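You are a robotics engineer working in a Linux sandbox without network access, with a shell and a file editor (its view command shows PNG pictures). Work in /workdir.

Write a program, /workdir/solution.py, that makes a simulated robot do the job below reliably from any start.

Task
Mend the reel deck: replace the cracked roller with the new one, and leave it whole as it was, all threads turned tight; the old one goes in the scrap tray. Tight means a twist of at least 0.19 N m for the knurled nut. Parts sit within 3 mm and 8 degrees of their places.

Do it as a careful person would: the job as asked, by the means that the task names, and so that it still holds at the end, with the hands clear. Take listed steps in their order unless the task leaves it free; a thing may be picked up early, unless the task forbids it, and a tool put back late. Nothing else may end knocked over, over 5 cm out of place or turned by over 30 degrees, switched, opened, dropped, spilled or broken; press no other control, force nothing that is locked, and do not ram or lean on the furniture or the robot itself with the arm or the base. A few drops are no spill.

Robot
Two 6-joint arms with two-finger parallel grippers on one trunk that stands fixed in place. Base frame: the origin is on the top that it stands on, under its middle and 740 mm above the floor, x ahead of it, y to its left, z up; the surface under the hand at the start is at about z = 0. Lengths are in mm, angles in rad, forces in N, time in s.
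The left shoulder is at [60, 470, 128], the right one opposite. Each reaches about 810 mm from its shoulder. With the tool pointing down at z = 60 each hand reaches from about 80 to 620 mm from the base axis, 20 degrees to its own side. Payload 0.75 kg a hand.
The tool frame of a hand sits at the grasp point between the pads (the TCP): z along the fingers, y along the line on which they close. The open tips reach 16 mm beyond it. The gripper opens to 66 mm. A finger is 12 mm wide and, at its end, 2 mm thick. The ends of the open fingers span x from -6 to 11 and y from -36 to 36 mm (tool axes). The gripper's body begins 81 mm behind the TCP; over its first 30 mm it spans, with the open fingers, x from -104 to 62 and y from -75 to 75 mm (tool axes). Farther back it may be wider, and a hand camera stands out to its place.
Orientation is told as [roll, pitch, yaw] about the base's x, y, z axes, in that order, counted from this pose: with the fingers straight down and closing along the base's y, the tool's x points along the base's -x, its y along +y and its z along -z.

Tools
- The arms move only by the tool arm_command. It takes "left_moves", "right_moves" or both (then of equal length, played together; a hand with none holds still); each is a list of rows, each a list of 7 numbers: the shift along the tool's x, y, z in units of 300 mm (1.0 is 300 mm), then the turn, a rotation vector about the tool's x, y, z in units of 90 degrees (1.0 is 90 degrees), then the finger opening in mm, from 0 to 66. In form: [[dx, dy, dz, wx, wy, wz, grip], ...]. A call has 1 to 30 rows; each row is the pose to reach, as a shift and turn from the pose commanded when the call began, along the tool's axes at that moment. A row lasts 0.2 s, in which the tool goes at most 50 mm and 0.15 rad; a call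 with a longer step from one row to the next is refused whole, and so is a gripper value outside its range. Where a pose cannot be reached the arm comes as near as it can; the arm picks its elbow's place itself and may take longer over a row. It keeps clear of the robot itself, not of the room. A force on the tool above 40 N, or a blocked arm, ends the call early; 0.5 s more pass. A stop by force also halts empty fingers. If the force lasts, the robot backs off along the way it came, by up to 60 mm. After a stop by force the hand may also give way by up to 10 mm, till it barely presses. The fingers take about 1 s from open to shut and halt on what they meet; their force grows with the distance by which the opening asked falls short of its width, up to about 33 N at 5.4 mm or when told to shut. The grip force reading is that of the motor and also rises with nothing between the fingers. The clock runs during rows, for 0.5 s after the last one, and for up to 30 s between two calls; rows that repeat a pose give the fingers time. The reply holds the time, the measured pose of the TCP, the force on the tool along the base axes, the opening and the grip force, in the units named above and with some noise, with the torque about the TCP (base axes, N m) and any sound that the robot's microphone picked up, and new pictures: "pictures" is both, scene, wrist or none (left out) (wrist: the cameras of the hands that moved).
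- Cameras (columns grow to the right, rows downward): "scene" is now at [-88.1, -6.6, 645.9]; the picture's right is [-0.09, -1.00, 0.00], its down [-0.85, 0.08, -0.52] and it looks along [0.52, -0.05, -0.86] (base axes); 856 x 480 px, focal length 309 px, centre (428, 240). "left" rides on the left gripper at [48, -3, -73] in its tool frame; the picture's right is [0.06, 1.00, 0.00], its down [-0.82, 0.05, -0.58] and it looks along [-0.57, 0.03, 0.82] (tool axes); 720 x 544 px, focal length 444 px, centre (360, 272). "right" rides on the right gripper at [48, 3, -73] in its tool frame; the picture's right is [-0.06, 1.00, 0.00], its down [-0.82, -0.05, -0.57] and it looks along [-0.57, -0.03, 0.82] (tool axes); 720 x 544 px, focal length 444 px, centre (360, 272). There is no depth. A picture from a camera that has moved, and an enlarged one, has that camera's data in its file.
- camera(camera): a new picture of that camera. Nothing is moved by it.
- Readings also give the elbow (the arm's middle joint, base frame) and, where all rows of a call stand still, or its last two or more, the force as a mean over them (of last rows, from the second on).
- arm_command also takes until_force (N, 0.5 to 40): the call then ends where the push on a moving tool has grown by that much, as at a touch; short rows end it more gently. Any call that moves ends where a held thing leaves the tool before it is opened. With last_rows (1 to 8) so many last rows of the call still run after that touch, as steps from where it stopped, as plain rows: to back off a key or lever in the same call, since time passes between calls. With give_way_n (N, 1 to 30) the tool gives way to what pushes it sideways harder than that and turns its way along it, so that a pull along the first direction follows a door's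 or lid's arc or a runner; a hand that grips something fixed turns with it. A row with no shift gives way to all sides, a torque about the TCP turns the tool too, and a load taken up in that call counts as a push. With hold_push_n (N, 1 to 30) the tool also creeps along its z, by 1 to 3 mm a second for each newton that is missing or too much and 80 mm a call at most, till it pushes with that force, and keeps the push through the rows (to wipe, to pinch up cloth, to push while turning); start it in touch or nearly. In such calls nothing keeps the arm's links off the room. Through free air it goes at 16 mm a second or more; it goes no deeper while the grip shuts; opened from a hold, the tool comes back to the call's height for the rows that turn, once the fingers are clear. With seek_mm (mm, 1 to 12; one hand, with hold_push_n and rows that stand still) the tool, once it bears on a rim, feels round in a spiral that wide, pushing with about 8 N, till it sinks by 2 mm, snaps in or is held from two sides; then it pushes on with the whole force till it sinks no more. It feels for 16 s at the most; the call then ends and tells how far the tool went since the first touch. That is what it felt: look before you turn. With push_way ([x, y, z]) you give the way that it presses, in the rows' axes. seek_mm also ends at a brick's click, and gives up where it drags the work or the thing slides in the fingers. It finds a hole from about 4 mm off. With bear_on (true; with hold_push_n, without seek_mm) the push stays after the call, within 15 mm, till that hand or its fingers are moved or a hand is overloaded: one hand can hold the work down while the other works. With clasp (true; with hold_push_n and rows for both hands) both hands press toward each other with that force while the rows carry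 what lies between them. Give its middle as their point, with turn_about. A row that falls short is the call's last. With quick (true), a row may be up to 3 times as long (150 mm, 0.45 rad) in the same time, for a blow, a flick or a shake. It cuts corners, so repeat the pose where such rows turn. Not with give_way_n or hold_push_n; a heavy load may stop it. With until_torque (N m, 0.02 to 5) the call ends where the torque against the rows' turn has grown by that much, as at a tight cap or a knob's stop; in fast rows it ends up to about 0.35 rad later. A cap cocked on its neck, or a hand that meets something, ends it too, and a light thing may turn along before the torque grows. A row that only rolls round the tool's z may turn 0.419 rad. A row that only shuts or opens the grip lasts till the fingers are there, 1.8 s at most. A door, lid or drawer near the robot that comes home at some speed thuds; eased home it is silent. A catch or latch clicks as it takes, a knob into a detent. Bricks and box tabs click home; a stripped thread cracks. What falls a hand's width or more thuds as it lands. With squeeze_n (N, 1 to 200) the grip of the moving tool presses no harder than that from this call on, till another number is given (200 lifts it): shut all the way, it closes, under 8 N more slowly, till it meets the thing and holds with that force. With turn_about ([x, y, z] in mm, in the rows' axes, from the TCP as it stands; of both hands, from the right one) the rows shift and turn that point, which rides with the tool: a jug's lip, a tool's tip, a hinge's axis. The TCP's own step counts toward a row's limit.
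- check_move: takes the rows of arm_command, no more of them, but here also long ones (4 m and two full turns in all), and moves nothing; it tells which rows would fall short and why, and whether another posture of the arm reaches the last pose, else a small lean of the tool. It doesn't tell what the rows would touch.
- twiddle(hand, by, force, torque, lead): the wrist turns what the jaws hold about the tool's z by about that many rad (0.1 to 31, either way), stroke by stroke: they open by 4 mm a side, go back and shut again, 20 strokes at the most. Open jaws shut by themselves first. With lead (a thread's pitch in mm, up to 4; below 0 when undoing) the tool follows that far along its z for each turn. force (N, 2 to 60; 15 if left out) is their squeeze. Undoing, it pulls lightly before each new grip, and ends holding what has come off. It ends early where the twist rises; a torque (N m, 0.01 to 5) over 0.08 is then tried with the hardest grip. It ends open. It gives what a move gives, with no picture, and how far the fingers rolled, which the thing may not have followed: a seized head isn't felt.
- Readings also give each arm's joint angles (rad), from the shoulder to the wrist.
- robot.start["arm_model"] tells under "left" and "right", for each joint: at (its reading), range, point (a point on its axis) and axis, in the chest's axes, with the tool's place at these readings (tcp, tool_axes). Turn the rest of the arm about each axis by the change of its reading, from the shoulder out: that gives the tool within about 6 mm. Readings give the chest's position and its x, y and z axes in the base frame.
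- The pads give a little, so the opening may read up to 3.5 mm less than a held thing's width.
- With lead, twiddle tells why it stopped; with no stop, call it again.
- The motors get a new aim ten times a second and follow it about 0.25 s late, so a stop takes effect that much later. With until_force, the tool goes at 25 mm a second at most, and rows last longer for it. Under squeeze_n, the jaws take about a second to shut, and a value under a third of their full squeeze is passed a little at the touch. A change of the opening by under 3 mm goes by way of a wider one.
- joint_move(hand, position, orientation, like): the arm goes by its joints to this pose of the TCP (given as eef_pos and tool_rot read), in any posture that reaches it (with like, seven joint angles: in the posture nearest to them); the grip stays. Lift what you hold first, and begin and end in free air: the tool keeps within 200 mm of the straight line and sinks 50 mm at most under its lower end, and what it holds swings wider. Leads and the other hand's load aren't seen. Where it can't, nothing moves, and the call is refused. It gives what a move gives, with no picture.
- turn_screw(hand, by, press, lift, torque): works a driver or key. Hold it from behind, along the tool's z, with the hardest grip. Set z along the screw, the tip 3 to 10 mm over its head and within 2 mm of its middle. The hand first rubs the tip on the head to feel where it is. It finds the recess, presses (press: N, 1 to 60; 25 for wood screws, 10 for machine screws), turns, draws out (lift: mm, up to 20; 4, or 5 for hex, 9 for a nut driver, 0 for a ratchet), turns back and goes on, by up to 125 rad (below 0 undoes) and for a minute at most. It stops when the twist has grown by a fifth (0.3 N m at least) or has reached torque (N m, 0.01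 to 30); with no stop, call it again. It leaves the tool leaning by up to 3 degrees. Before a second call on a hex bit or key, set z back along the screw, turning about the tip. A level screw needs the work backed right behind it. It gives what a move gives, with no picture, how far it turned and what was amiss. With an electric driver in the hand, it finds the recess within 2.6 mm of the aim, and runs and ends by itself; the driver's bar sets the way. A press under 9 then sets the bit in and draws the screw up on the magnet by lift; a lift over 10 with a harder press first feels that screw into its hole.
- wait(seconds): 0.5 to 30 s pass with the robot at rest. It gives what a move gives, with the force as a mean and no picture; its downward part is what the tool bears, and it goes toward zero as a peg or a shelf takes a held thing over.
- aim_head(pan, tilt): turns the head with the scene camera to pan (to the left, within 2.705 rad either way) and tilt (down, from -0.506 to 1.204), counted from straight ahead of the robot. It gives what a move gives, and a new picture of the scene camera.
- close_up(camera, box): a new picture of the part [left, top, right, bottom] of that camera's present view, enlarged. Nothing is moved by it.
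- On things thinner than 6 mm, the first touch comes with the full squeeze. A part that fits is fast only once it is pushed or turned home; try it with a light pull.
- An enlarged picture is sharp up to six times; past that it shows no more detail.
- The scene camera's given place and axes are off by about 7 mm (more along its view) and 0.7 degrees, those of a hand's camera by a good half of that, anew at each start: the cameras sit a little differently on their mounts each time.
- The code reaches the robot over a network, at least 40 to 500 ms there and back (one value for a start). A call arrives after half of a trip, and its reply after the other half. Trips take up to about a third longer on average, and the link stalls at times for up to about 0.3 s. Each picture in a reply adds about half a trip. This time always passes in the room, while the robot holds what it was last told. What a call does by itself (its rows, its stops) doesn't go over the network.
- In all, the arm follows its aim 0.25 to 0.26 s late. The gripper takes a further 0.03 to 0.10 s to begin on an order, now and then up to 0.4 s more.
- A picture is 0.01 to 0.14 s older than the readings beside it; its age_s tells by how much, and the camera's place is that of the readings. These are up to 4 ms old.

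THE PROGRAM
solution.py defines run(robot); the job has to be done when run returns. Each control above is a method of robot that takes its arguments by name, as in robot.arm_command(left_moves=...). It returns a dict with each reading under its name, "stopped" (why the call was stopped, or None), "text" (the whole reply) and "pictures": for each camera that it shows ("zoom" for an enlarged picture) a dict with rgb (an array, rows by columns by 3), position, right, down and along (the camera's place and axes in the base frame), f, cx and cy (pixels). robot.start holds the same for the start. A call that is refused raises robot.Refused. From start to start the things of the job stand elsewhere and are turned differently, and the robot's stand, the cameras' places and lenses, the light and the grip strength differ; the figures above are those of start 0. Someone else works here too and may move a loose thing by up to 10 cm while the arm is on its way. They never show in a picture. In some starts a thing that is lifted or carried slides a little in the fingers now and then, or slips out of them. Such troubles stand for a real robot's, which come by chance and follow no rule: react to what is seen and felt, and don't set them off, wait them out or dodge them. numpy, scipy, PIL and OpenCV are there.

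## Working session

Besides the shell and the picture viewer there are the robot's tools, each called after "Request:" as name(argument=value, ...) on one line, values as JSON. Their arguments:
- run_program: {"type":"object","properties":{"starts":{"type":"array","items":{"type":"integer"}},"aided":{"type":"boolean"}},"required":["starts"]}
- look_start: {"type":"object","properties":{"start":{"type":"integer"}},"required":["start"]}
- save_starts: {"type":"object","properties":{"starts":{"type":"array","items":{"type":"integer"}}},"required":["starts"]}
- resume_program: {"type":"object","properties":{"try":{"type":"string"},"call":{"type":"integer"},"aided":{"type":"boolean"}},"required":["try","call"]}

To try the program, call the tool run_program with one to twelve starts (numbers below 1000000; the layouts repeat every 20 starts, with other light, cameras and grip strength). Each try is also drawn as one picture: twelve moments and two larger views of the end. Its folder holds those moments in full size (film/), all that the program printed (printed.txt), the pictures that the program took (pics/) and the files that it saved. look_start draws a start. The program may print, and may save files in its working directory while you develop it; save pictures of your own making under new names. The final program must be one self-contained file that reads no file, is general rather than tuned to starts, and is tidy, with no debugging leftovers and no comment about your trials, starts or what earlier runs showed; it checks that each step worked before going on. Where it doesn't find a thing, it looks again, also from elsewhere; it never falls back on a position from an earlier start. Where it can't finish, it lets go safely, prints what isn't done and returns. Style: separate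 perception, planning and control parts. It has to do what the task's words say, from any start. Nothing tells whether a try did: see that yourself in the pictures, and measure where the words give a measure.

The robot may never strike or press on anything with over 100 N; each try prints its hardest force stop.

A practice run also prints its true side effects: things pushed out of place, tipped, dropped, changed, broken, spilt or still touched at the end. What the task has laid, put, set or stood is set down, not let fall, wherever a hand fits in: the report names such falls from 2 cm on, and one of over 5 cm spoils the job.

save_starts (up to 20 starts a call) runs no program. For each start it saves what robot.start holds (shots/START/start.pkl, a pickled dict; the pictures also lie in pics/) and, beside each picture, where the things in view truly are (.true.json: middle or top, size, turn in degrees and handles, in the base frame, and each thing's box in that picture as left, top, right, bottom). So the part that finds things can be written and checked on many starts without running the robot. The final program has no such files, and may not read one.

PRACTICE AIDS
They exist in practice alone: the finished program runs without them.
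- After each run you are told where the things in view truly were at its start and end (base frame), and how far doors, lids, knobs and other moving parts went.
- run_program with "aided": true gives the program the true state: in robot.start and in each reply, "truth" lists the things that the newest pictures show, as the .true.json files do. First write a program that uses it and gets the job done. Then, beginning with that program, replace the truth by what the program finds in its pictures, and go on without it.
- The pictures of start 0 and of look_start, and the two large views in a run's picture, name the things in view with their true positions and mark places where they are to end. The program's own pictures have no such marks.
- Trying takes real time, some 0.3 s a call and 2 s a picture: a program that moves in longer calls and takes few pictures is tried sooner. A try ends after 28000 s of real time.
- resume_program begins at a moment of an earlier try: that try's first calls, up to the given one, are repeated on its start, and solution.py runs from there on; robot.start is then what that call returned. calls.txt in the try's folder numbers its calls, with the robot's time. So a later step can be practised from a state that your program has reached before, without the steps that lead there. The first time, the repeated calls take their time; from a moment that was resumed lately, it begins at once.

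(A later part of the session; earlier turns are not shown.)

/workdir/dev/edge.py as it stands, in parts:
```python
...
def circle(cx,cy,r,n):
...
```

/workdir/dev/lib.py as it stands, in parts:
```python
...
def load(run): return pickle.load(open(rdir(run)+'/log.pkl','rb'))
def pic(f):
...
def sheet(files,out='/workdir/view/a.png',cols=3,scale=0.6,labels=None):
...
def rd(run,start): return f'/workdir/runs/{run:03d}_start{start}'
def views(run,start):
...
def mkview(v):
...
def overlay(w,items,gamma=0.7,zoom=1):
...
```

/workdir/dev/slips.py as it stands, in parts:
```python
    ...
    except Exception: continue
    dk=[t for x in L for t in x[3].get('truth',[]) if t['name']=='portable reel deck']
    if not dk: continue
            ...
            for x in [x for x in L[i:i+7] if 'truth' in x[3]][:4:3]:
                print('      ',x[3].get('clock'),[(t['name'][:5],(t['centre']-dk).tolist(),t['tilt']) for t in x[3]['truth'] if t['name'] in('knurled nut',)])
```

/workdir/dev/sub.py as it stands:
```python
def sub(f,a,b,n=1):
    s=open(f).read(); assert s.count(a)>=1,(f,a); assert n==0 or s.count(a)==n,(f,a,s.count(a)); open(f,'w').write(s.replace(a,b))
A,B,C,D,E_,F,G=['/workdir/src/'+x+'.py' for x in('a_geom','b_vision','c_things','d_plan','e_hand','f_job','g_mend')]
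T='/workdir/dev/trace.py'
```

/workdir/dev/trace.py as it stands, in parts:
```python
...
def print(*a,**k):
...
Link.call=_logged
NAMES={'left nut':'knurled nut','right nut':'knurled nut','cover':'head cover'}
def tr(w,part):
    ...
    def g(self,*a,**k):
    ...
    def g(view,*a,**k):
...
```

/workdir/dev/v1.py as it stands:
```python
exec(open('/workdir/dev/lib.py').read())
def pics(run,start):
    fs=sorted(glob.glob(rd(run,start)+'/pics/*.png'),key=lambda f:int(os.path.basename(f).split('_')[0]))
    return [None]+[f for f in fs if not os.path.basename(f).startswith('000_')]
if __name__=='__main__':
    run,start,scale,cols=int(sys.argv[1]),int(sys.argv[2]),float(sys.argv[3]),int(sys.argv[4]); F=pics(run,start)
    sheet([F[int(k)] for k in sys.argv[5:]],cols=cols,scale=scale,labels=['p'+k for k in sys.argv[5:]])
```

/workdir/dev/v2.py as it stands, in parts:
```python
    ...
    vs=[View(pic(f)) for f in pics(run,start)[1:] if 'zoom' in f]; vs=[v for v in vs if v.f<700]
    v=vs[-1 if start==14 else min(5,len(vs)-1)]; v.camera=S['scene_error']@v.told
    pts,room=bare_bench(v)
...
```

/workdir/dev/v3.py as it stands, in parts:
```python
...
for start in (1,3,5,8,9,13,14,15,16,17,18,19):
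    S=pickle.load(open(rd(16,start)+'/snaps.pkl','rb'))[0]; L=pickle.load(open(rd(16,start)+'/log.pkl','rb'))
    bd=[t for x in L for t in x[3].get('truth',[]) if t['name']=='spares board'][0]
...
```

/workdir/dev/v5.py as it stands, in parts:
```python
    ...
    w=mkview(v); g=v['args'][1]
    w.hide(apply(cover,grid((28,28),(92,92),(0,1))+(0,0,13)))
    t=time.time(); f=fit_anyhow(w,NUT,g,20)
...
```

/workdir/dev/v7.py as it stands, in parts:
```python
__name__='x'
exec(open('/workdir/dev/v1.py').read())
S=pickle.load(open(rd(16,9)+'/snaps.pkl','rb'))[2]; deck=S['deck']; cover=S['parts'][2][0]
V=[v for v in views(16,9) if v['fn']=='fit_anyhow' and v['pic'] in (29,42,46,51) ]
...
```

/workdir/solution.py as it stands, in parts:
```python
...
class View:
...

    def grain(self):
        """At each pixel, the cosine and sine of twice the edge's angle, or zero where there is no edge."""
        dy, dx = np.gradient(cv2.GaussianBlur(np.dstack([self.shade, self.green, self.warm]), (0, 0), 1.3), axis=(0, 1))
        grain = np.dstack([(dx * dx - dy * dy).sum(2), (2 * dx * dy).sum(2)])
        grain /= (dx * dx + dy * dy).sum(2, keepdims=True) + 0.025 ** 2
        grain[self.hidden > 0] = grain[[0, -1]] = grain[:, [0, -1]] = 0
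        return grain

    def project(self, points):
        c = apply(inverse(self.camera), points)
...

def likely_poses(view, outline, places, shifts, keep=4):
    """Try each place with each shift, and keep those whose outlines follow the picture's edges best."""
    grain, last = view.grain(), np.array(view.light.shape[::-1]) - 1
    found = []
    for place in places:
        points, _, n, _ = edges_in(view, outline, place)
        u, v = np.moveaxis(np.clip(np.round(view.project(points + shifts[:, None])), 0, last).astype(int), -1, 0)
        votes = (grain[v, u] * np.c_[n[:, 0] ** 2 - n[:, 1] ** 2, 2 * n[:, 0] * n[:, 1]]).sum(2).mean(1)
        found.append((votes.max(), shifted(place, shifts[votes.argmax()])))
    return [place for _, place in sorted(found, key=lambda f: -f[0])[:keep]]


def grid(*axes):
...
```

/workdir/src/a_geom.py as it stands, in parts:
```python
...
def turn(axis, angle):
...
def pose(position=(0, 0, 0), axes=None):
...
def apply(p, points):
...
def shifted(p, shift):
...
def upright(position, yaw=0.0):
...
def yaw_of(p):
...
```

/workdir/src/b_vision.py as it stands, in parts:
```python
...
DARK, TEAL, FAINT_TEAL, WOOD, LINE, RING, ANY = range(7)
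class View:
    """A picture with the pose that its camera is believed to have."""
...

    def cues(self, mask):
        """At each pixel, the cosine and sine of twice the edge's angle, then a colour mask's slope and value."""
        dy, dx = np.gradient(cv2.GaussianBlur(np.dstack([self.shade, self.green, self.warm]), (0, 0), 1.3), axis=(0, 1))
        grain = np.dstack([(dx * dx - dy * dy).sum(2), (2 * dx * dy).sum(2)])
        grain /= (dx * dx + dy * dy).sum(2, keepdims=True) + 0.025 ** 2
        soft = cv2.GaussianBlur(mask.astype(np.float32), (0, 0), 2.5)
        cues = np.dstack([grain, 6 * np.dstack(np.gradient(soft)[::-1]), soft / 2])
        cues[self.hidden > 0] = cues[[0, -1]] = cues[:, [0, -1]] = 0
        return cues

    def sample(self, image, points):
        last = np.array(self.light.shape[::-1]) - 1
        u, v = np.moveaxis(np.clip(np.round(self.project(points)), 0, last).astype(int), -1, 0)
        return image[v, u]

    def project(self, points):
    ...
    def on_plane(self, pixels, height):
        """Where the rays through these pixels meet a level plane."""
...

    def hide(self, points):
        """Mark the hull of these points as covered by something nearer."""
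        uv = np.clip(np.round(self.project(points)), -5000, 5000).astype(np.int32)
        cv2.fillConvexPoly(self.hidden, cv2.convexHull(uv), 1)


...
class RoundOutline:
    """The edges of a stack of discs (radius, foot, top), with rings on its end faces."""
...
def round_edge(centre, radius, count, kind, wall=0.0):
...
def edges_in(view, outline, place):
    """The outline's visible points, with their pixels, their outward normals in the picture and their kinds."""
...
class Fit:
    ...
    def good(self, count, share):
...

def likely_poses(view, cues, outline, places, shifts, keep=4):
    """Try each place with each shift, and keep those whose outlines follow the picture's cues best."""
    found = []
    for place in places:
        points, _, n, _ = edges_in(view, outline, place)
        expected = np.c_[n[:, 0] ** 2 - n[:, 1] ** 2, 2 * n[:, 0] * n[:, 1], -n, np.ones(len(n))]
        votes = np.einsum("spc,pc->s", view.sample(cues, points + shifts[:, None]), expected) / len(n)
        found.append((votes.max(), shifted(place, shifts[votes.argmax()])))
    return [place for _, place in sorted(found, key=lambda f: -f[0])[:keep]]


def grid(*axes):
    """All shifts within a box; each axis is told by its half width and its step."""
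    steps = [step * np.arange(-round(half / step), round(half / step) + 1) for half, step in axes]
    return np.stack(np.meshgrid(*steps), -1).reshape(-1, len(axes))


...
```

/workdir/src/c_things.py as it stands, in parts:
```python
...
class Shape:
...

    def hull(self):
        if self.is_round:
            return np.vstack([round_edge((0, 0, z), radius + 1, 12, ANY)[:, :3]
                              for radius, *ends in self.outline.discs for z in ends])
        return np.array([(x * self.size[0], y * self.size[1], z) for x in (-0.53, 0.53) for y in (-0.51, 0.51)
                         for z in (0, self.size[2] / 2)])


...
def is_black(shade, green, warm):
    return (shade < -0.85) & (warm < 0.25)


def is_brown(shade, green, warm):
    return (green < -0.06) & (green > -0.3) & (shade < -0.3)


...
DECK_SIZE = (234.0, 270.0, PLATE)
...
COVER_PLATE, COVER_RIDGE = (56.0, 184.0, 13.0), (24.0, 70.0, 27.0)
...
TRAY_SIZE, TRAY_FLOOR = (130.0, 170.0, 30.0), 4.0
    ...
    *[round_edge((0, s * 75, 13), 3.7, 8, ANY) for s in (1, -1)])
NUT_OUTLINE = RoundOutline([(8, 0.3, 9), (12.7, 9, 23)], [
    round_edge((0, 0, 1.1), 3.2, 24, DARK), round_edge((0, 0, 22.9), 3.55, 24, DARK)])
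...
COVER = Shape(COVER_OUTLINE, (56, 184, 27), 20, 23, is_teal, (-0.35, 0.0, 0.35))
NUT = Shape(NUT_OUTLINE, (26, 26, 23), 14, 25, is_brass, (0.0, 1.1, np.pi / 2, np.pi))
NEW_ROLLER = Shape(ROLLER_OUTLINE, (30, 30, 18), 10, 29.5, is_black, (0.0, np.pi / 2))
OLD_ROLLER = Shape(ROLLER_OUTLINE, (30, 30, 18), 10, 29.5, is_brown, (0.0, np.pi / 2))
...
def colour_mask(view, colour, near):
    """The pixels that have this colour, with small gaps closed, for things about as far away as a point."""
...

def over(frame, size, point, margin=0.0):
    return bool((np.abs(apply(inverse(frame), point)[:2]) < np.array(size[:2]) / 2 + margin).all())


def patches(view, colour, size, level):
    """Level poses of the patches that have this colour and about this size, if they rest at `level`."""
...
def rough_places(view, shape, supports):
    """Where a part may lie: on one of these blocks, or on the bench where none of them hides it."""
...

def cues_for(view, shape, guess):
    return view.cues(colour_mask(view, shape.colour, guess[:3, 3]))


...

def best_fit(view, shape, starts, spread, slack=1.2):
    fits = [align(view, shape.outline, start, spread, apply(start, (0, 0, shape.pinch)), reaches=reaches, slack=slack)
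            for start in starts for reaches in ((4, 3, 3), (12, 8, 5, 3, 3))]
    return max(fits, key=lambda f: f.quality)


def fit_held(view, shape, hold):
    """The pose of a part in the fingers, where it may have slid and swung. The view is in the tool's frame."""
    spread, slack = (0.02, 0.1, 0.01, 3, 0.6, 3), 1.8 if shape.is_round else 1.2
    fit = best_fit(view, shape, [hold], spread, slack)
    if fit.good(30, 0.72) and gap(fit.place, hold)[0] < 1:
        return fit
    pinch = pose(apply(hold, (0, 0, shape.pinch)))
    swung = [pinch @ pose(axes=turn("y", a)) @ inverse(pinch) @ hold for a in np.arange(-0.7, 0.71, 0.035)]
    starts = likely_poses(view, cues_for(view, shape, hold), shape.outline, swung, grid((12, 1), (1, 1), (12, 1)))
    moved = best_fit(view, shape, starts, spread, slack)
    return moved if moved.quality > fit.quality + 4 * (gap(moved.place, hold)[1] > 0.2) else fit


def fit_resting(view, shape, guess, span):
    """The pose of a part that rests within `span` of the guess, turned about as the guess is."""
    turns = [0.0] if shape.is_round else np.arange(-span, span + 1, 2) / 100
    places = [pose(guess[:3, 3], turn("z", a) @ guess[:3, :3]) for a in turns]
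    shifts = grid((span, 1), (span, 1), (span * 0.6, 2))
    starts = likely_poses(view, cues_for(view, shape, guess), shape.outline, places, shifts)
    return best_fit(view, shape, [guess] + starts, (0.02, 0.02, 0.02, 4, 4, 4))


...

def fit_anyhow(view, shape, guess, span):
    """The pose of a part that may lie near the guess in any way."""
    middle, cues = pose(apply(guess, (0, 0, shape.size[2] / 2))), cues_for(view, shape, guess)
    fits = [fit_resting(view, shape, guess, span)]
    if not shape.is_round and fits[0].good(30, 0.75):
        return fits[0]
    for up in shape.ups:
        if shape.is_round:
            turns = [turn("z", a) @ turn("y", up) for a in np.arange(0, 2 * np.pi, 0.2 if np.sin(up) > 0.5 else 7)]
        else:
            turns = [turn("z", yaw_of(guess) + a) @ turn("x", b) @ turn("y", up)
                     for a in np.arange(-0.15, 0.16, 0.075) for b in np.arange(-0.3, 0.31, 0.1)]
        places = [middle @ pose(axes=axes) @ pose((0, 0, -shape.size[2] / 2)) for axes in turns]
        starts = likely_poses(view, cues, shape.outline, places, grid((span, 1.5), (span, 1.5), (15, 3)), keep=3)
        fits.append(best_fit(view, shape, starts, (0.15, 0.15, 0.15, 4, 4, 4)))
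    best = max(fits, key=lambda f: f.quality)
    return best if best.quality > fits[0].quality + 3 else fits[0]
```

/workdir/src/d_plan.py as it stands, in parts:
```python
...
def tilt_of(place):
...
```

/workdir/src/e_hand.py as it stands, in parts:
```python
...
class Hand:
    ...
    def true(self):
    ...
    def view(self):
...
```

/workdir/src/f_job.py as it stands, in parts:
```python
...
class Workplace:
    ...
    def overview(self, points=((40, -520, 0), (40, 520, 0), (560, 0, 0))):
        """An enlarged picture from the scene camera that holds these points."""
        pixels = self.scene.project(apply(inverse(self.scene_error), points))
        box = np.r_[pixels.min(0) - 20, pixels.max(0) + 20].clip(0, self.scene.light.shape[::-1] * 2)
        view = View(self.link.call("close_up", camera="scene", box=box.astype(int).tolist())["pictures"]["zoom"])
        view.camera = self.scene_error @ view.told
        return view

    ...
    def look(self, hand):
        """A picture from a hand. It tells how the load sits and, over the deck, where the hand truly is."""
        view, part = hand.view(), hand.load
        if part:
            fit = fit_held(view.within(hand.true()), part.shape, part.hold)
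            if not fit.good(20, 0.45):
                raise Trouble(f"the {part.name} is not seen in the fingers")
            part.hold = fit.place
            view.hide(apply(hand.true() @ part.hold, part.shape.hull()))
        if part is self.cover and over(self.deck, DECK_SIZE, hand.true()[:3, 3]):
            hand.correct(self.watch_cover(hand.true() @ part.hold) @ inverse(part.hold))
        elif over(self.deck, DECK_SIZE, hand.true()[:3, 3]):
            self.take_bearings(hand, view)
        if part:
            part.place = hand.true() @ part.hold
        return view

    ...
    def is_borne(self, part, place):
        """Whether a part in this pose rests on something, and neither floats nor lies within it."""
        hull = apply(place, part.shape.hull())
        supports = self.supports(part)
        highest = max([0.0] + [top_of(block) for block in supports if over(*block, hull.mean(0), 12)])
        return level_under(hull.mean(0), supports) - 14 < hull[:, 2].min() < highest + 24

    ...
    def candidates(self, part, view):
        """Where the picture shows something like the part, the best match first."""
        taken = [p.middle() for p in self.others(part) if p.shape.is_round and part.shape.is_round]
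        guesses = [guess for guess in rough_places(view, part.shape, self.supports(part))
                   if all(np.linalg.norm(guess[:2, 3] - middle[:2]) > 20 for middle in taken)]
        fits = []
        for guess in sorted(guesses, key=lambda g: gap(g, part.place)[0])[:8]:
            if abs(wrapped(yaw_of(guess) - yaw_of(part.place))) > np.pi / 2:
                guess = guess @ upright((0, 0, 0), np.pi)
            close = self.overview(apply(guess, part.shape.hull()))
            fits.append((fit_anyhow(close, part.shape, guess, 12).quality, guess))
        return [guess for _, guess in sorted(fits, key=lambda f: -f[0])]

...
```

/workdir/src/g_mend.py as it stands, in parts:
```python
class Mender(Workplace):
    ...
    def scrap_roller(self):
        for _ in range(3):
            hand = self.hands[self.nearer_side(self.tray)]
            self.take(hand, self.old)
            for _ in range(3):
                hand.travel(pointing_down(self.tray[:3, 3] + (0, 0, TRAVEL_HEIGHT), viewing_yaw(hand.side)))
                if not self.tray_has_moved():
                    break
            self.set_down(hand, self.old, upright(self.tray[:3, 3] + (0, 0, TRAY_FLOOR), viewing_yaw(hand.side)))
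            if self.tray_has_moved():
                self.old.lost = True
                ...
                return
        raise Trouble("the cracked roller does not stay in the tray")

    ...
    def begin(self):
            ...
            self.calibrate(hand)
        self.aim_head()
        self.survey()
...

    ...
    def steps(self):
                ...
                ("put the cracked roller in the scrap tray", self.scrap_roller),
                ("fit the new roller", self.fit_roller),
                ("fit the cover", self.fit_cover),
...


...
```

View /workdir/view/a.png

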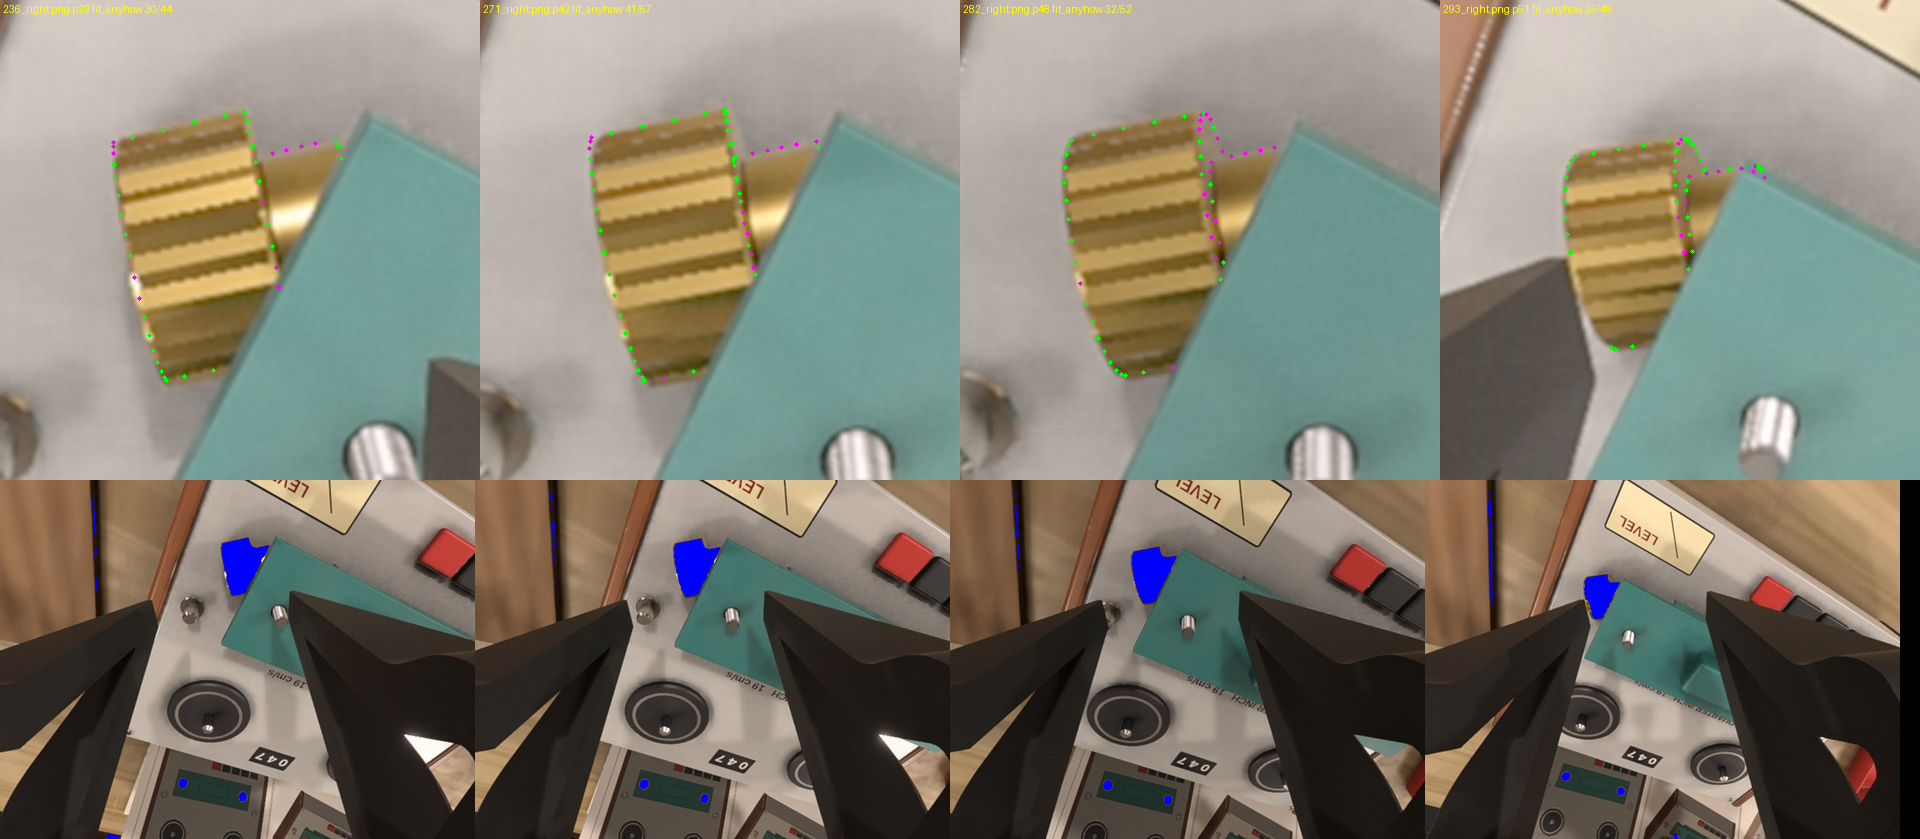

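```bash
cd /workdir && python3 - <<'EOF'
exec(open('dev/sub.py').read())
s=open(B).read()
a=s.index('    def cues(self'); b=s.index('    def sample(')
s=s[:a]+'''    def grain(self):
        """At each pixel, the cosine and sine of twice the edge's angle, or zero where there is no edge."""
        dy, dx = np.gradient(cv2.GaussianBlur(np.dstack([self.shade, self.green, self.warm]), (0, 0), 1.3), axis=(0, 1))
        grain = np.dstack([(dx * dx - dy * dy).sum(2), (2 * dx * dy).sum(2)])
        grain /= (dx * dx + dy * dy).sum(2, keepdims=True) + 0.025 ** 2
        grain[self.hidden > 0] = grain[[0, -1]] = grain[:, [0, -1]] = 0
        return grain

'''+s[b:]
a=s.index('def likely_poses'); b=s.index('def grid(')
s=s[:a]+'''def likely_poses(view, outline, places, shifts, keep=4):
    """Try each place with each shift, and keep those whose outlines follow the picture's edges best."""
    grain, found = view.grain(), []
    for place in places:
        points, _, n, _ = edges_in(view, outline, place)
        expected = np.c_[n[:, 0] ** 2 - n[:, 1] ** 2, 2 * n[:, 0] * n[:, 1]]
        votes = np.einsum("spc,pc->s", view.sample(grain, points + shifts[:, None]), expected) / len(n)
        found.append((votes.max(), shifted(place, shifts[votes.argmax()])))
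    return [place for _, place in sorted(found, key=lambda f: -f[0])[:keep]]


'''+s[b:]
s=s.replace('''    def hide(self, points):
        """Mark the hull of these points as covered by something nearer."""
        uv = np.clip(np.round(self.project(points)), -5000, 5000).astype(np.int32)
        cv2.fillConvexPoly(self.hidden, cv2.convexHull(uv), 1)
''','''    def silhouette(self, *solids):
        """The pixels within the hulls of these sets of points, as far as they are not hidden."""
        drawn = np.zeros(self.hidden.shape, np.uint8)
        for points in solids:
            uv = np.clip(np.round(self.project(points)), -5000, 5000).astype(np.int32)
            cv2.fillConvexPoly(drawn, cv2.convexHull(uv), 1)
        return drawn & ~self.hidden

    def hide(self, *solids):
        self.hidden = self.hidden | self.silhouette(*solids)
''')
open(B,'w').write(s)
s=open(C).read()
a=s.index('def cues_for'); b=s.index('def best_fit(')
s=s[:a]+s[b:]
s=s.replace("cues_for(view, shape, hold), ","").replace("cues_for(view, shape, guess), ","")
a=s.index('def fit_anyhow')
s=s[:a]+'''def patch_near(view, shape, guess, span):
    """The pixels round the guess that have the part's colour."""
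    middle, reach = apply(guess, (0, 0, shape.size[2] / 2)), span + shape.size[1] / 2 + 4
    window = view.silhouette(middle + round_edge((0, 0, 0), reach, 16, ANY)[:, :3] @ view.camera[:3, :3].T)
    return cv2.morphologyEx(colour_mask(view, shape.colour, middle) & window, cv2.MORPH_OPEN, np.ones((5, 5)))


def overlap(a, b):
    return np.count_nonzero(a & b) / max(np.count_nonzero(a | b), 1)


def laid_over(view, shape, place, patch):
    """The pose shifted so that its silhouette has the middle and, within reason, the area of a patch."""
    wanted, eye = cv2.moments(patch), view.camera[:3, 3]
    for _ in range(3):
        drawn = cv2.moments(view.silhouette(*shape.solids(place)))
        if drawn["m00"] and wanted["m00"]:
            middle = apply(place, (0, 0, shape.size[2] / 2))
            pixel = view.project(middle) + [wanted[k] / wanted["m00"] - drawn[k] / drawn["m00"] for k in ("m10", "m01")]
            farther = np.clip(np.sqrt(drawn["m00"] / wanted["m00"]), 0.97, 1.02)
            place = shifted(place, eye + farther * (view.on_plane(pixel, middle[2]) - eye) - middle)
    return place


def fit_anyhow(view, shape, guess, span):
    """The pose of a part that may lie near the guess in any way, by its edges and its patch of colour."""
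    middle, patch = pose(apply(guess, (0, 0, shape.size[2] / 2))), patch_near(view, shape, guess, span)

    def likeness(place):
        return overlap(view.silhouette(*shape.solids(place)), patch)

    resting, fits = fit_resting(view, shape, guess, span), []
    if not shape.is_round and resting.good(30, 0.75):
        return resting
    for up in shape.ups:
        if shape.is_round:
            turns = [turn("z", a) @ turn("y", up) for a in np.arange(0, 2 * np.pi, 0.2 if np.sin(up) > 0.4 else 7)]
        else:
            turns = [turn("z", yaw_of(guess) + a) @ turn("x", b) @ turn("y", up)
                     for a in np.arange(-0.15, 0.16, 0.075) for b in np.arange(-0.3, 0.31, 0.1)]
        places = [middle @ pose(axes=axes) @ pose((0, 0, -shape.size[2] / 2)) for axes in turns]
        laid = sorted((laid_over(view, shape, place, patch) for place in places), key=likeness)[-3:]
        edged = likely_poses(view, shape.outline, places, grid((span, 1.5), (span, 1.5), (12, 4)), keep=2)
        fits += [best_fit(view, shape, [start], (0.15, 0.15, 0.15, 4, 4, 4)) for start in laid + edged]
    return max([resting, *fits], key=lambda f: f.quality + 60 * likeness(f.place) + 3 * (f is resting))


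'''
s=s.replace('''    def hull(self):
        if self.is_round:
            return np.vstack([round_edge((0, 0, z), radius + 1, 12, ANY)[:, :3]
                              for radius, *ends in self.outline.discs for z in ends])
        return np.array([(x * self.size[0], y * self.size[1], z) for x in (-0.53, 0.53) for y in (-0.51, 0.51)
                         for z in (0, self.size[2] / 2)])
''','''    def solids(self, place, margin=0.0):
        """The part in this pose, as the corners of a few convex pieces."""
        if self.is_round:
            return [apply(place, np.vstack([round_edge((0, 0, z), radius + margin, 20, ANY)[:, :3] for z in ends]))
                    for radius, *ends in self.outline.discs]
        return [corners(place, np.add(size, (2 * margin, 2 * margin, 0))) for size in (COVER_PLATE, COVER_RIDGE)]
''')
s=s.replace('''def over(frame''','''def corners(place, size):
    return apply(place, np.array(list(itertools.product((-0.5, 0.5), (-0.5, 0.5), (0, 1)))) * size)


def over(frame''')
s=s.replace("return (shade < -0.85) & (warm < 0.25)","return (shade < -0.45) & (shade + 1.2 * warm < -0.85) & (green < 0.33)")
s=s.replace("return (green < -0.06) & (green > -0.3) & (shade < -0.3)","return (np.abs(warm - green - 0.4 * shade - 0.62) < 0.24) & (green < -0.08)")
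s=s.replace("RoundOutline([(8, 0.3, 9)","RoundOutline([(7.7, 0.3, 9)")
open(C,'w').write(s)
sub(F,"view.hide(apply(hand.true() @ part.hold, part.shape.hull()))","view.hide(*part.shape.solids(hand.true() @ part.hold, 1.5))")
sub(F,"hull = apply(place, part.shape.hull())","hull = np.vstack(part.shape.solids(place))")
sub(F,"close = self.overview(apply(guess, part.shape.hull()))","close = self.overview(np.vstack(part.shape.solids(guess)))")
EOF
sed -i '/^for run,start/,$d' dev/v5.py; sed -i 's/w.hide(apply(cover,grid((28,28),(92,92),(0,1))+(0,0,13)))/w.hide(*COVER.solids(cover,1))/' dev/v5.py; python3 dev/v5.py
sed -i 's/coloured_share(w,sh,v\[.place.\])/(lambda s,p:np.count_nonzero(s\&p)\/s.sum())(w.silhouette(*sh.solids(v["place"])),patch_near(w,sh,v["place"],5))/' dev/v6.py; python3 dev/v6.py
```

```text
29 30 35 [-49.31 -93.25  69.82] [ 0.61 -0.8   0.02] 2.7
34 32 35 [-48.98 -93.09  69.04] [ 0.6  -0.8   0.01] 2.7
39 40 47 [-49.39 -93.3   70.31] [ 0.61 -0.79  0.02] 2.7
42 38 47 [-49.03 -93.96  70.13] [ 0.59 -0.81  0.06] 2.8
46 34 45 [-50.9  -93.59  75.31] [ 0.62 -0.79  0.01] 2.7
51 19 32 [-51.61 -98.78  86.04] [0.69 0.59 0.41] 2.6
58 41 47 [-49.44 -93.22  70.27] [ 0.61 -0.79  0.02] 2.6
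63 40 47 [-49.45 -92.96  70.09] [ 0.61 -0.79 -0.  ] 2.8
('NUT', 'deck') 257 [0.61 0.64 0.76 0.81 0.95] [(13, 7, 7), (13, 11, 94), (16, 19, 94)]
('NUT', 'low') 106 [0.91 0.92 0.94 0.96 0.99] [(16, 19, 73), (16, 16, 75), (16, 8, 83)]
('COVER', 'deck') 48 [0.98 0.99 0.99 0.99 1.  ] [(16, 1, 27), (16, 1, 69), (16, 1, 28)]
('COVER', 'low') 48 [0.98 0.98 0.99 0.99 0.99] [(16, 16, 33), (16, 1, 50), (16, 3, 35)]
('OLD_ROLLER', 'deck') 34 [0.28 0.51 0.71 0.78 0.92] [(13, 11, 32), (13, 6, 31), (16, 16, 35)]
('OLD_ROLLER', 'low') 43 [0.67 0.73 0.8  0.88 0.98] [(16, 1, 39), (13, 11, 38), (16, 15, 53)]
('NEW_ROLLER', 'low') 39 [0.97 0.98 0.98 0.98 0.99] [(13, 2, 46), (13, 11, 49), (13, 11, 48)]
('NEW_ROLLER', 'deck') 16 [0.93 0.94 0.97 0.99 1.  ] [(13, 2, 54), (16, 18, 54), (13, 7, 55)]
```

View /workdir/view/a.png

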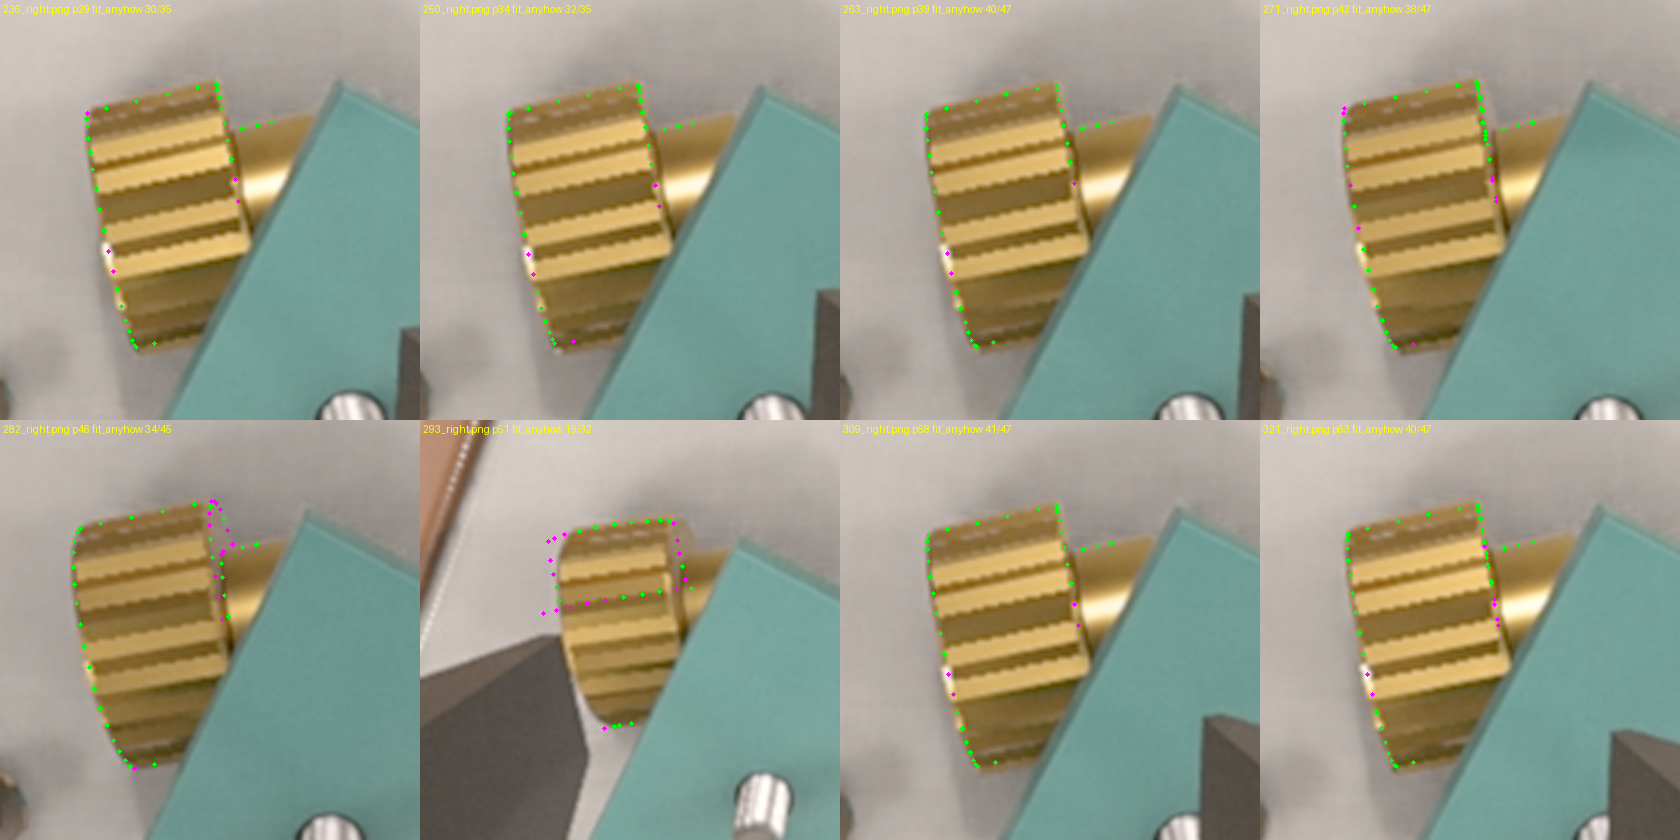

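```bash
cd /workdir && cat > dev/v8.py <<'EOF'
__name__='x'
exec(open('/workdir/dev/v1.py').read())
import collections
NM={'knurled nut':NUT,'head cover':COVER,'new roller':NEW_ROLLER,'cracked roller':OLD_ROLLER}
tot=collections.Counter()
for run,start in [(16,s) for s in (1,3,5,8,9,13,14,15,16,17,18,19)]+[(13,2),(13,4),(13,6),(13,7),(13,10),(13,11),(13,12)]:
    S=pickle.load(open(rd(run,start)+'/snaps.pkl','rb'))[0]; L=pickle.load(open(rd(run,start)+'/log.pkl','rb')); F=pics(run,start)
    calls=[x for x in L if x[1] in('camera','close_up','aim_head')]
    dk=[t for x in L for t in x[3].get('truth',[]) if t['name']=='portable reel deck'][0]['centre']; off=S['deck'][:3,3]-(*dk[:2],0)
    for k,x in enumerate(calls,1):
        if x[1]!='close_up' or x[2]['box'][2]-x[2]['box'][0]<400: continue
        v=View(pic(F[k])); v.camera=S['scene_error']@v.told
        T=[y[3]['truth'] for y in L if y[0]<=x[0] and 'truth' in y[3]][-1]
        cv=[t for t in T if t['name']=='head cover']
        for name,sh in NM.items():
            sup=[(S['deck'],(*DECK_SIZE[:2],80))] if sh is COVER else [(S['deck'],DECK_SIZE)]+[(upright(np.array(t['centre'])+off-(0,0,13.5),np.radians(t['yaw']+90)),COVER_PLATE) for t in cv]
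            G=rough_places(v,sh,sup); true=[np.array(t['centre'])+off for t in T if t['name']==name]
            for c in true:
                if c[2]>112 or (sh is not COVER and 60<c[2]<90) or (sh is OLD_ROLLER and c[2]>90): continue
                d=min([np.linalg.norm(g[:2,3]-c[:2]) for g in G]+[999]); tot[name,'hit' if d<15 else 'miss']+=1
                if d>=15: print('miss',run,start,k,name,c.round(),round(d))
            tot[name,'false']+=sum(all(np.linalg.norm(g[:2,3]-c[:2])>15 for c in true) for g in G)
        tot['views']+=1; tot['tray',len(patches(v,is_red,TRAY_SIZE,0.0))]+=1
print(sorted(tot.items(),key=str))
EOF
python3 dev/v8.py > view/v8.txt &
cat > dev/v9.py <<'EOF'
__name__='x'
exec(open('/workdir/dev/v1.py').read())
n=0
for run,start in [(15,9)]+[(16,s) for s in (1,8,13,14,15,17)]:
    for v in views(run,start):
        if v['fn']!='fit_anyhow' or v['found']<0.6*v['shown']: continue
        w=mkview(v); sh=globals()[v['args'][0]]; f=fit_anyhow(w,sh,v['args'][1],v['args'][2]); n+=1
        d=np.linalg.norm(apply(f.place,(0,0,10))-apply(v['place'],(0,0,10))); a=np.degrees(np.arccos(min(1,f.place[:3,2]@v['place'][:3,2])))
        if d>1.5 or a>3: print(run,start,v['pic'],v['file'][-8:],v['args'][0],'old',v['found'],v['shown'],round(np.degrees(tilt_of(v['place']))),'new',f.found,f.shown,round(np.degrees(tilt_of(f.place))),'d',round(d,1),round(a))
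print(n)
EOF
python3 dev/v9.py; wait; cat view/v8.txt | tail -40
```

```text
15 9 3 zoom.png NUT old 88 132 180 new 96 130 179 d 5.4 1
15 9 12 ight.png NUT old 63 91 95 new 44 67 86 d 17.2 177
16 1 72 zoom.png NUT old 64 88 1 new 69 88 2 d 2.1 0
16 8 8 zoom.png NEW_ROLLER old 64 91 102 new 22 68 89 d 9.4 17
16 14 5 zoom.png NEW_ROLLER old 99 107 1 new 92 107 1 d 2.7 0
16 14 14 zoom.png NUT old 77 95 1 new 81 98 1 d 2.0 1
16 14 32 zoom.png NUT old 73 98 0 new 71 97 1 d 2.0 1
16 15 27 zoom.png NUT old 76 98 0 new 75 97 1 d 2.5 1
99
miss 16 1 40 cracked roller [414. 354.  13.] 63
miss 16 3 42 cracked roller [445. 308.  13.] 326
miss 16 5 18 knurled nut [-19. 709.  13.] 806
miss 16 5 19 knurled nut [-19. 709.  13.] 806
miss 16 5 20 knurled nut [-19. 709.  13.] 806
miss 16 5 24 knurled nut [-19. 709.  13.] 806
miss 16 5 25 knurled nut [-19. 709.  13.] 806
miss 16 5 26 knurled nut [-19. 709.  13.] 806
miss 16 5 32 knurled nut [-19. 709.  13.] 806
miss 16 5 33 knurled nut [-19. 709.  13.] 806
miss 16 5 34 knurled nut [-19. 709.  13.] 806
miss 16 5 40 knurled nut [-19. 709.  13.] 806
miss 16 5 41 knurled nut [-19. 709.  13.] 806
miss 16 5 42 knurled nut [-19. 709.  13.] 806
miss 16 8 2 knurled nut [ 276. -136.  104.] 149
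miss 16 8 4 knurled nut [ 276. -136.  104.] 149
miss 16 8 16 knurled nut [ 276. -136.  104.] 155
miss 16 8 95 knurled nut [ 276. -136.  104.] 150
miss 16 15 32 knurled nut [ 273. -154.  100.] 419
miss 16 15 54 cracked roller [467. 254.  13.] 344
miss 16 15 99 cracked roller [467. 254.  13.] 780
miss 16 16 40 cracked roller [276. 379.  13.] 90
miss 16 17 46 cracked roller [331. 325.  13.] 85
miss 16 18 45 cracked roller [403. 296.  13.] 58
miss 16 19 47 cracked roller [405. 302.  13.] 328
miss 13 4 39 cracked roller [327. 342.  13.] 198
miss 13 6 37 cracked roller [431. 341.  13.] 16
miss 13 11 11 knurled nut [ 274. -154.  104.] 155
[('views', 168), (('cracked roller', 'false'), 441), (('cracked roller', 'hit'), 16), (('cracked roller', 'miss'), 10), (('head cover', 'false'), 18), (('head cover', 'hit'), 147), (('knurled nut', 'false'), 83), (('knurled nut', 'hit'), 270), (('knurled nut', 'miss'), 18), (('new roller', 'false'), 581), (('new roller', 'hit'), 158), (('tray', 1), 168)]
```

```bash
cd /workdir && cat > dev/v10.py <<'EOF'
__name__='x'
exec(open('/workdir/dev/v1.py').read())
v=[v for v in views(15,9) if v['fn']=='fit_anyhow' and v['pic']==12][0]
w=mkview(v); f=fit_anyhow(w,NUT,v['args'][1],v['args'][2]); print(v['args'][2])
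p=patch_near(w,NUT,v['args'][1],v['args'][2]); im=w.rgb.copy(); im[p>0]=(0,0,255)
ims=[overlay(w,[(w,NUT.outline,v['place'])]),overlay(w,[(w,NUT.outline,f.place)]),im]
for run,start,k,sh in ((16,8,2,NUT),(16,15,32,NUT),(16,1,40,OLD_ROLLER),(16,17,46,OLD_ROLLER),(16,15,54,OLD_ROLLER),(16,15,54,NEW_ROLLER)):
    S=pickle.load(open(rd(run,start)+'/snaps.pkl','rb'))[0]; v=View(pic(pics(run,start)[k])); v.camera=S['scene_error']@v.told
    m=colour_mask(v,sh.colour,v.camera[:3,3]*(1,1,0)); im=v.rgb.copy(); im[m>0]=(0,0,255); ims.append(im)
sheet(ims,cols=3,scale=0.75)
EOF
python3 dev/v10.py
```

```text
10
```

View /workdir/view/a.png

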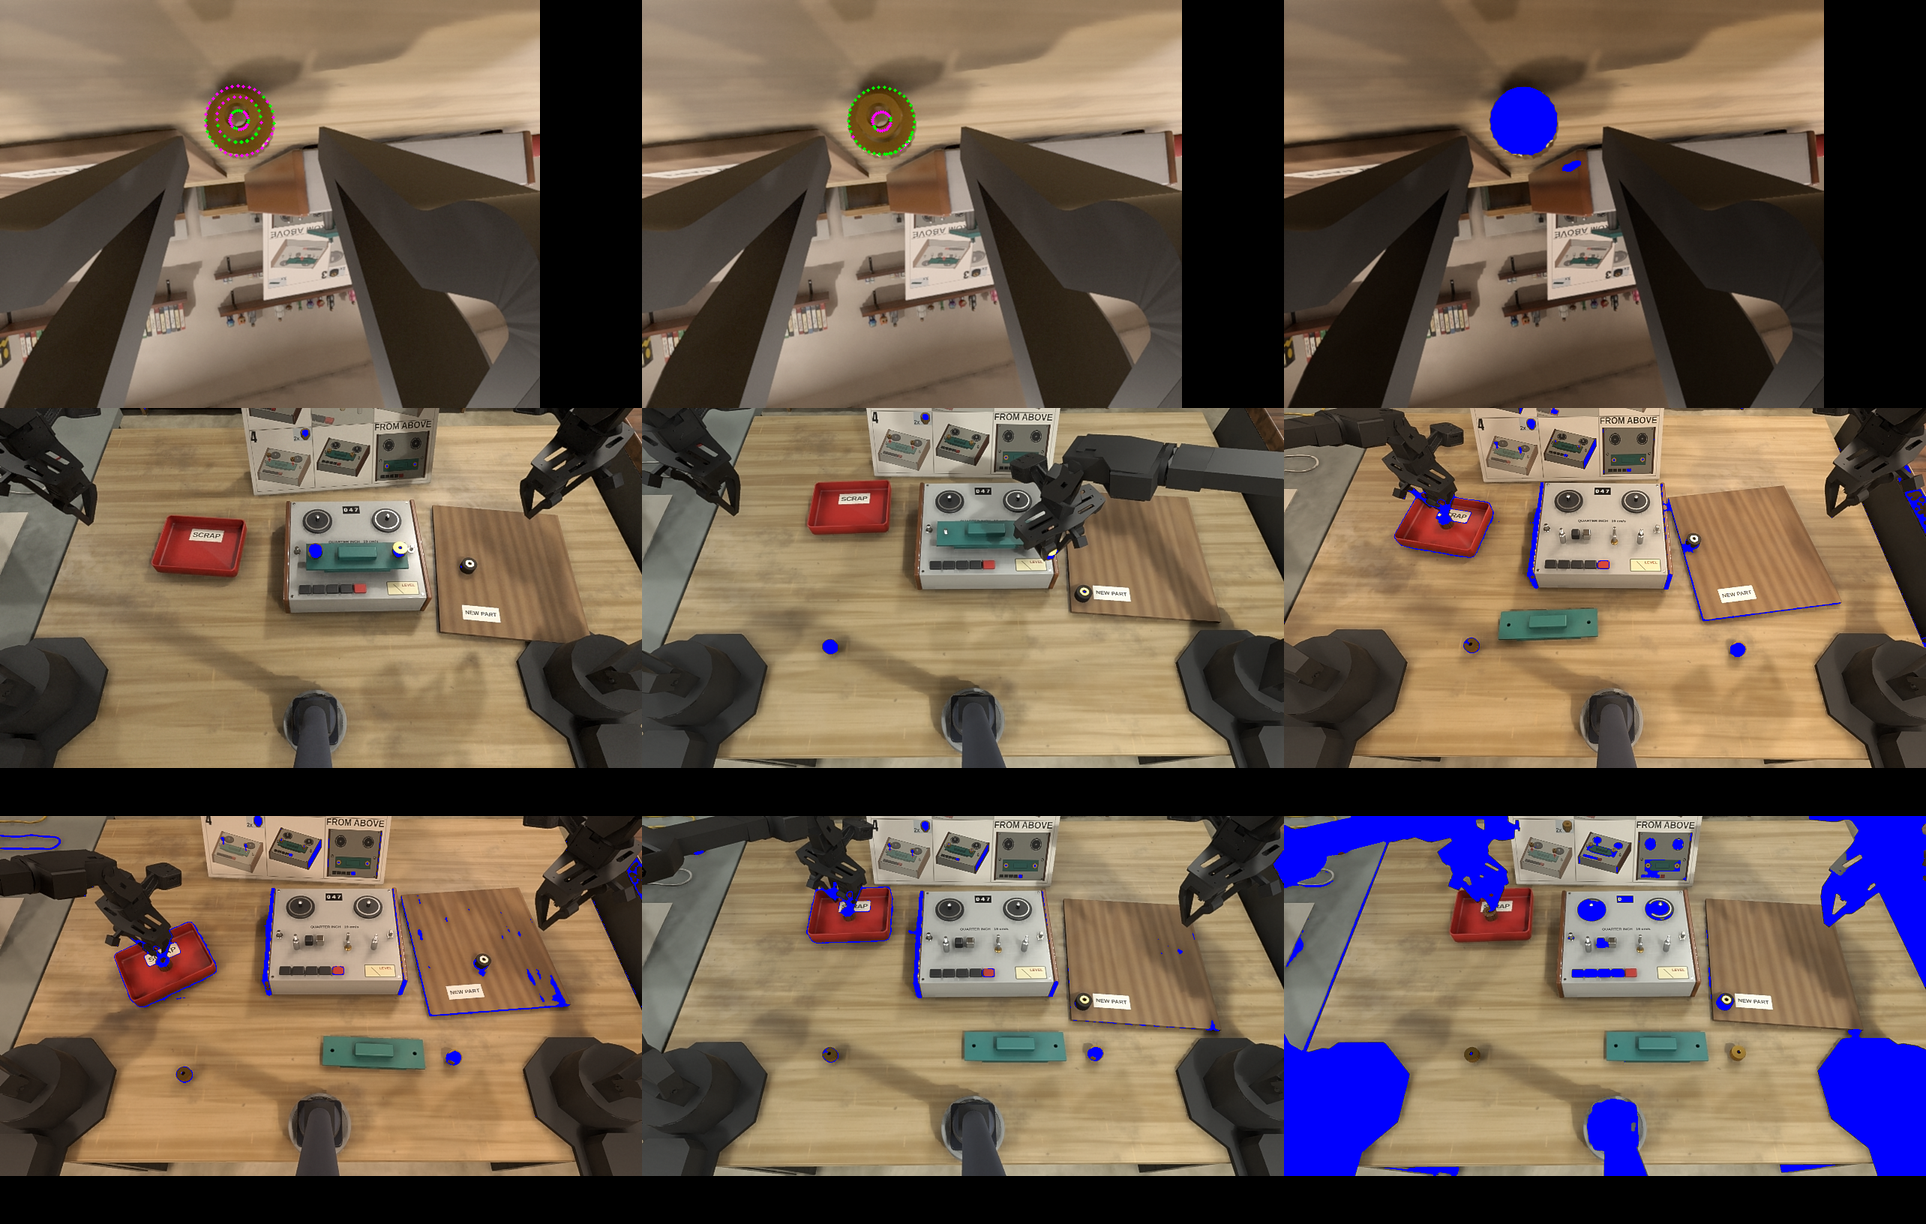

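```bash
cd /workdir && cat > dev/v11.py <<'EOF'
__name__='x'
exec(open('/workdir/dev/v1.py').read())
ims=[]
for run,start in ((16,5),(16,8),(16,1),(16,17)):
    v=View(pic(pics(run,start)[1])); im=v.rgb.copy()
    for x in range(-200,801,100):
        for y in range(-800,801,100):
            cv2.circle(im,tuple(np.round(v.project(np.array([x,y,0.]))).astype(int)),2 if y%400 or x%400 else 4,(0,255,255),-1)
    ims.append(im)
sheet(ims,cols=2,scale=1.1)
st=pickle.load(open('/workdir/shots/0/start.pkl','rb')); print([(j['range']) for j in st['arm_model']['left']['joints']] if 'joints' in st['arm_model']['left'] else st['arm_model']['left'])
EOF
python3 dev/v11.py | cut -c1-900; ls runs/016_start5/film | tail -3
```

```text
{'at': [0.91787, 0.41225, 0.0, 0.86202, 0.0, 1.87972, 0.91612], 'range': [[-3.05433, 3.05433], [-1.81514, 1.22173], [0.0, 0.0], [0.03491, 3.10669], [-3.05433, 3.05433], [-1.8326, 2.19911], [-3.05433, 3.05433]], 'point': [[60.0, 470.0, -48.0], [60.0, 470.0, 0.0], [60.0, 470.0, 0.0], [166.2, 331.2, 251.1], [282.3, 179.3, 309.5], [340.4, 103.3, 338.7], [339.6, 104.3, 234.0]], 'axis': [[0.0, 0.0, -1.0], [0.7943, 0.6075, 0.0], [0.0, 0.0, 0.0], [0.7943, 0.6075, 0.0], [-0.581, 0.7597, -0.2923], [0.7943, 0.6075, 0.0], [0.0076, -0.0098, 0.9999]], 'slides': [False, False, False, False, False, False, False], 'tcp': [339.0, 105.3, 139.0], 'tool_axes': [[-1.0, 0.001, 0.0068], [0.001, 1.0, 0.0098], [-0.0068, 0.0098, -0.9999]]}
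09_284s.png
10_340s.png
11_428s.png
```

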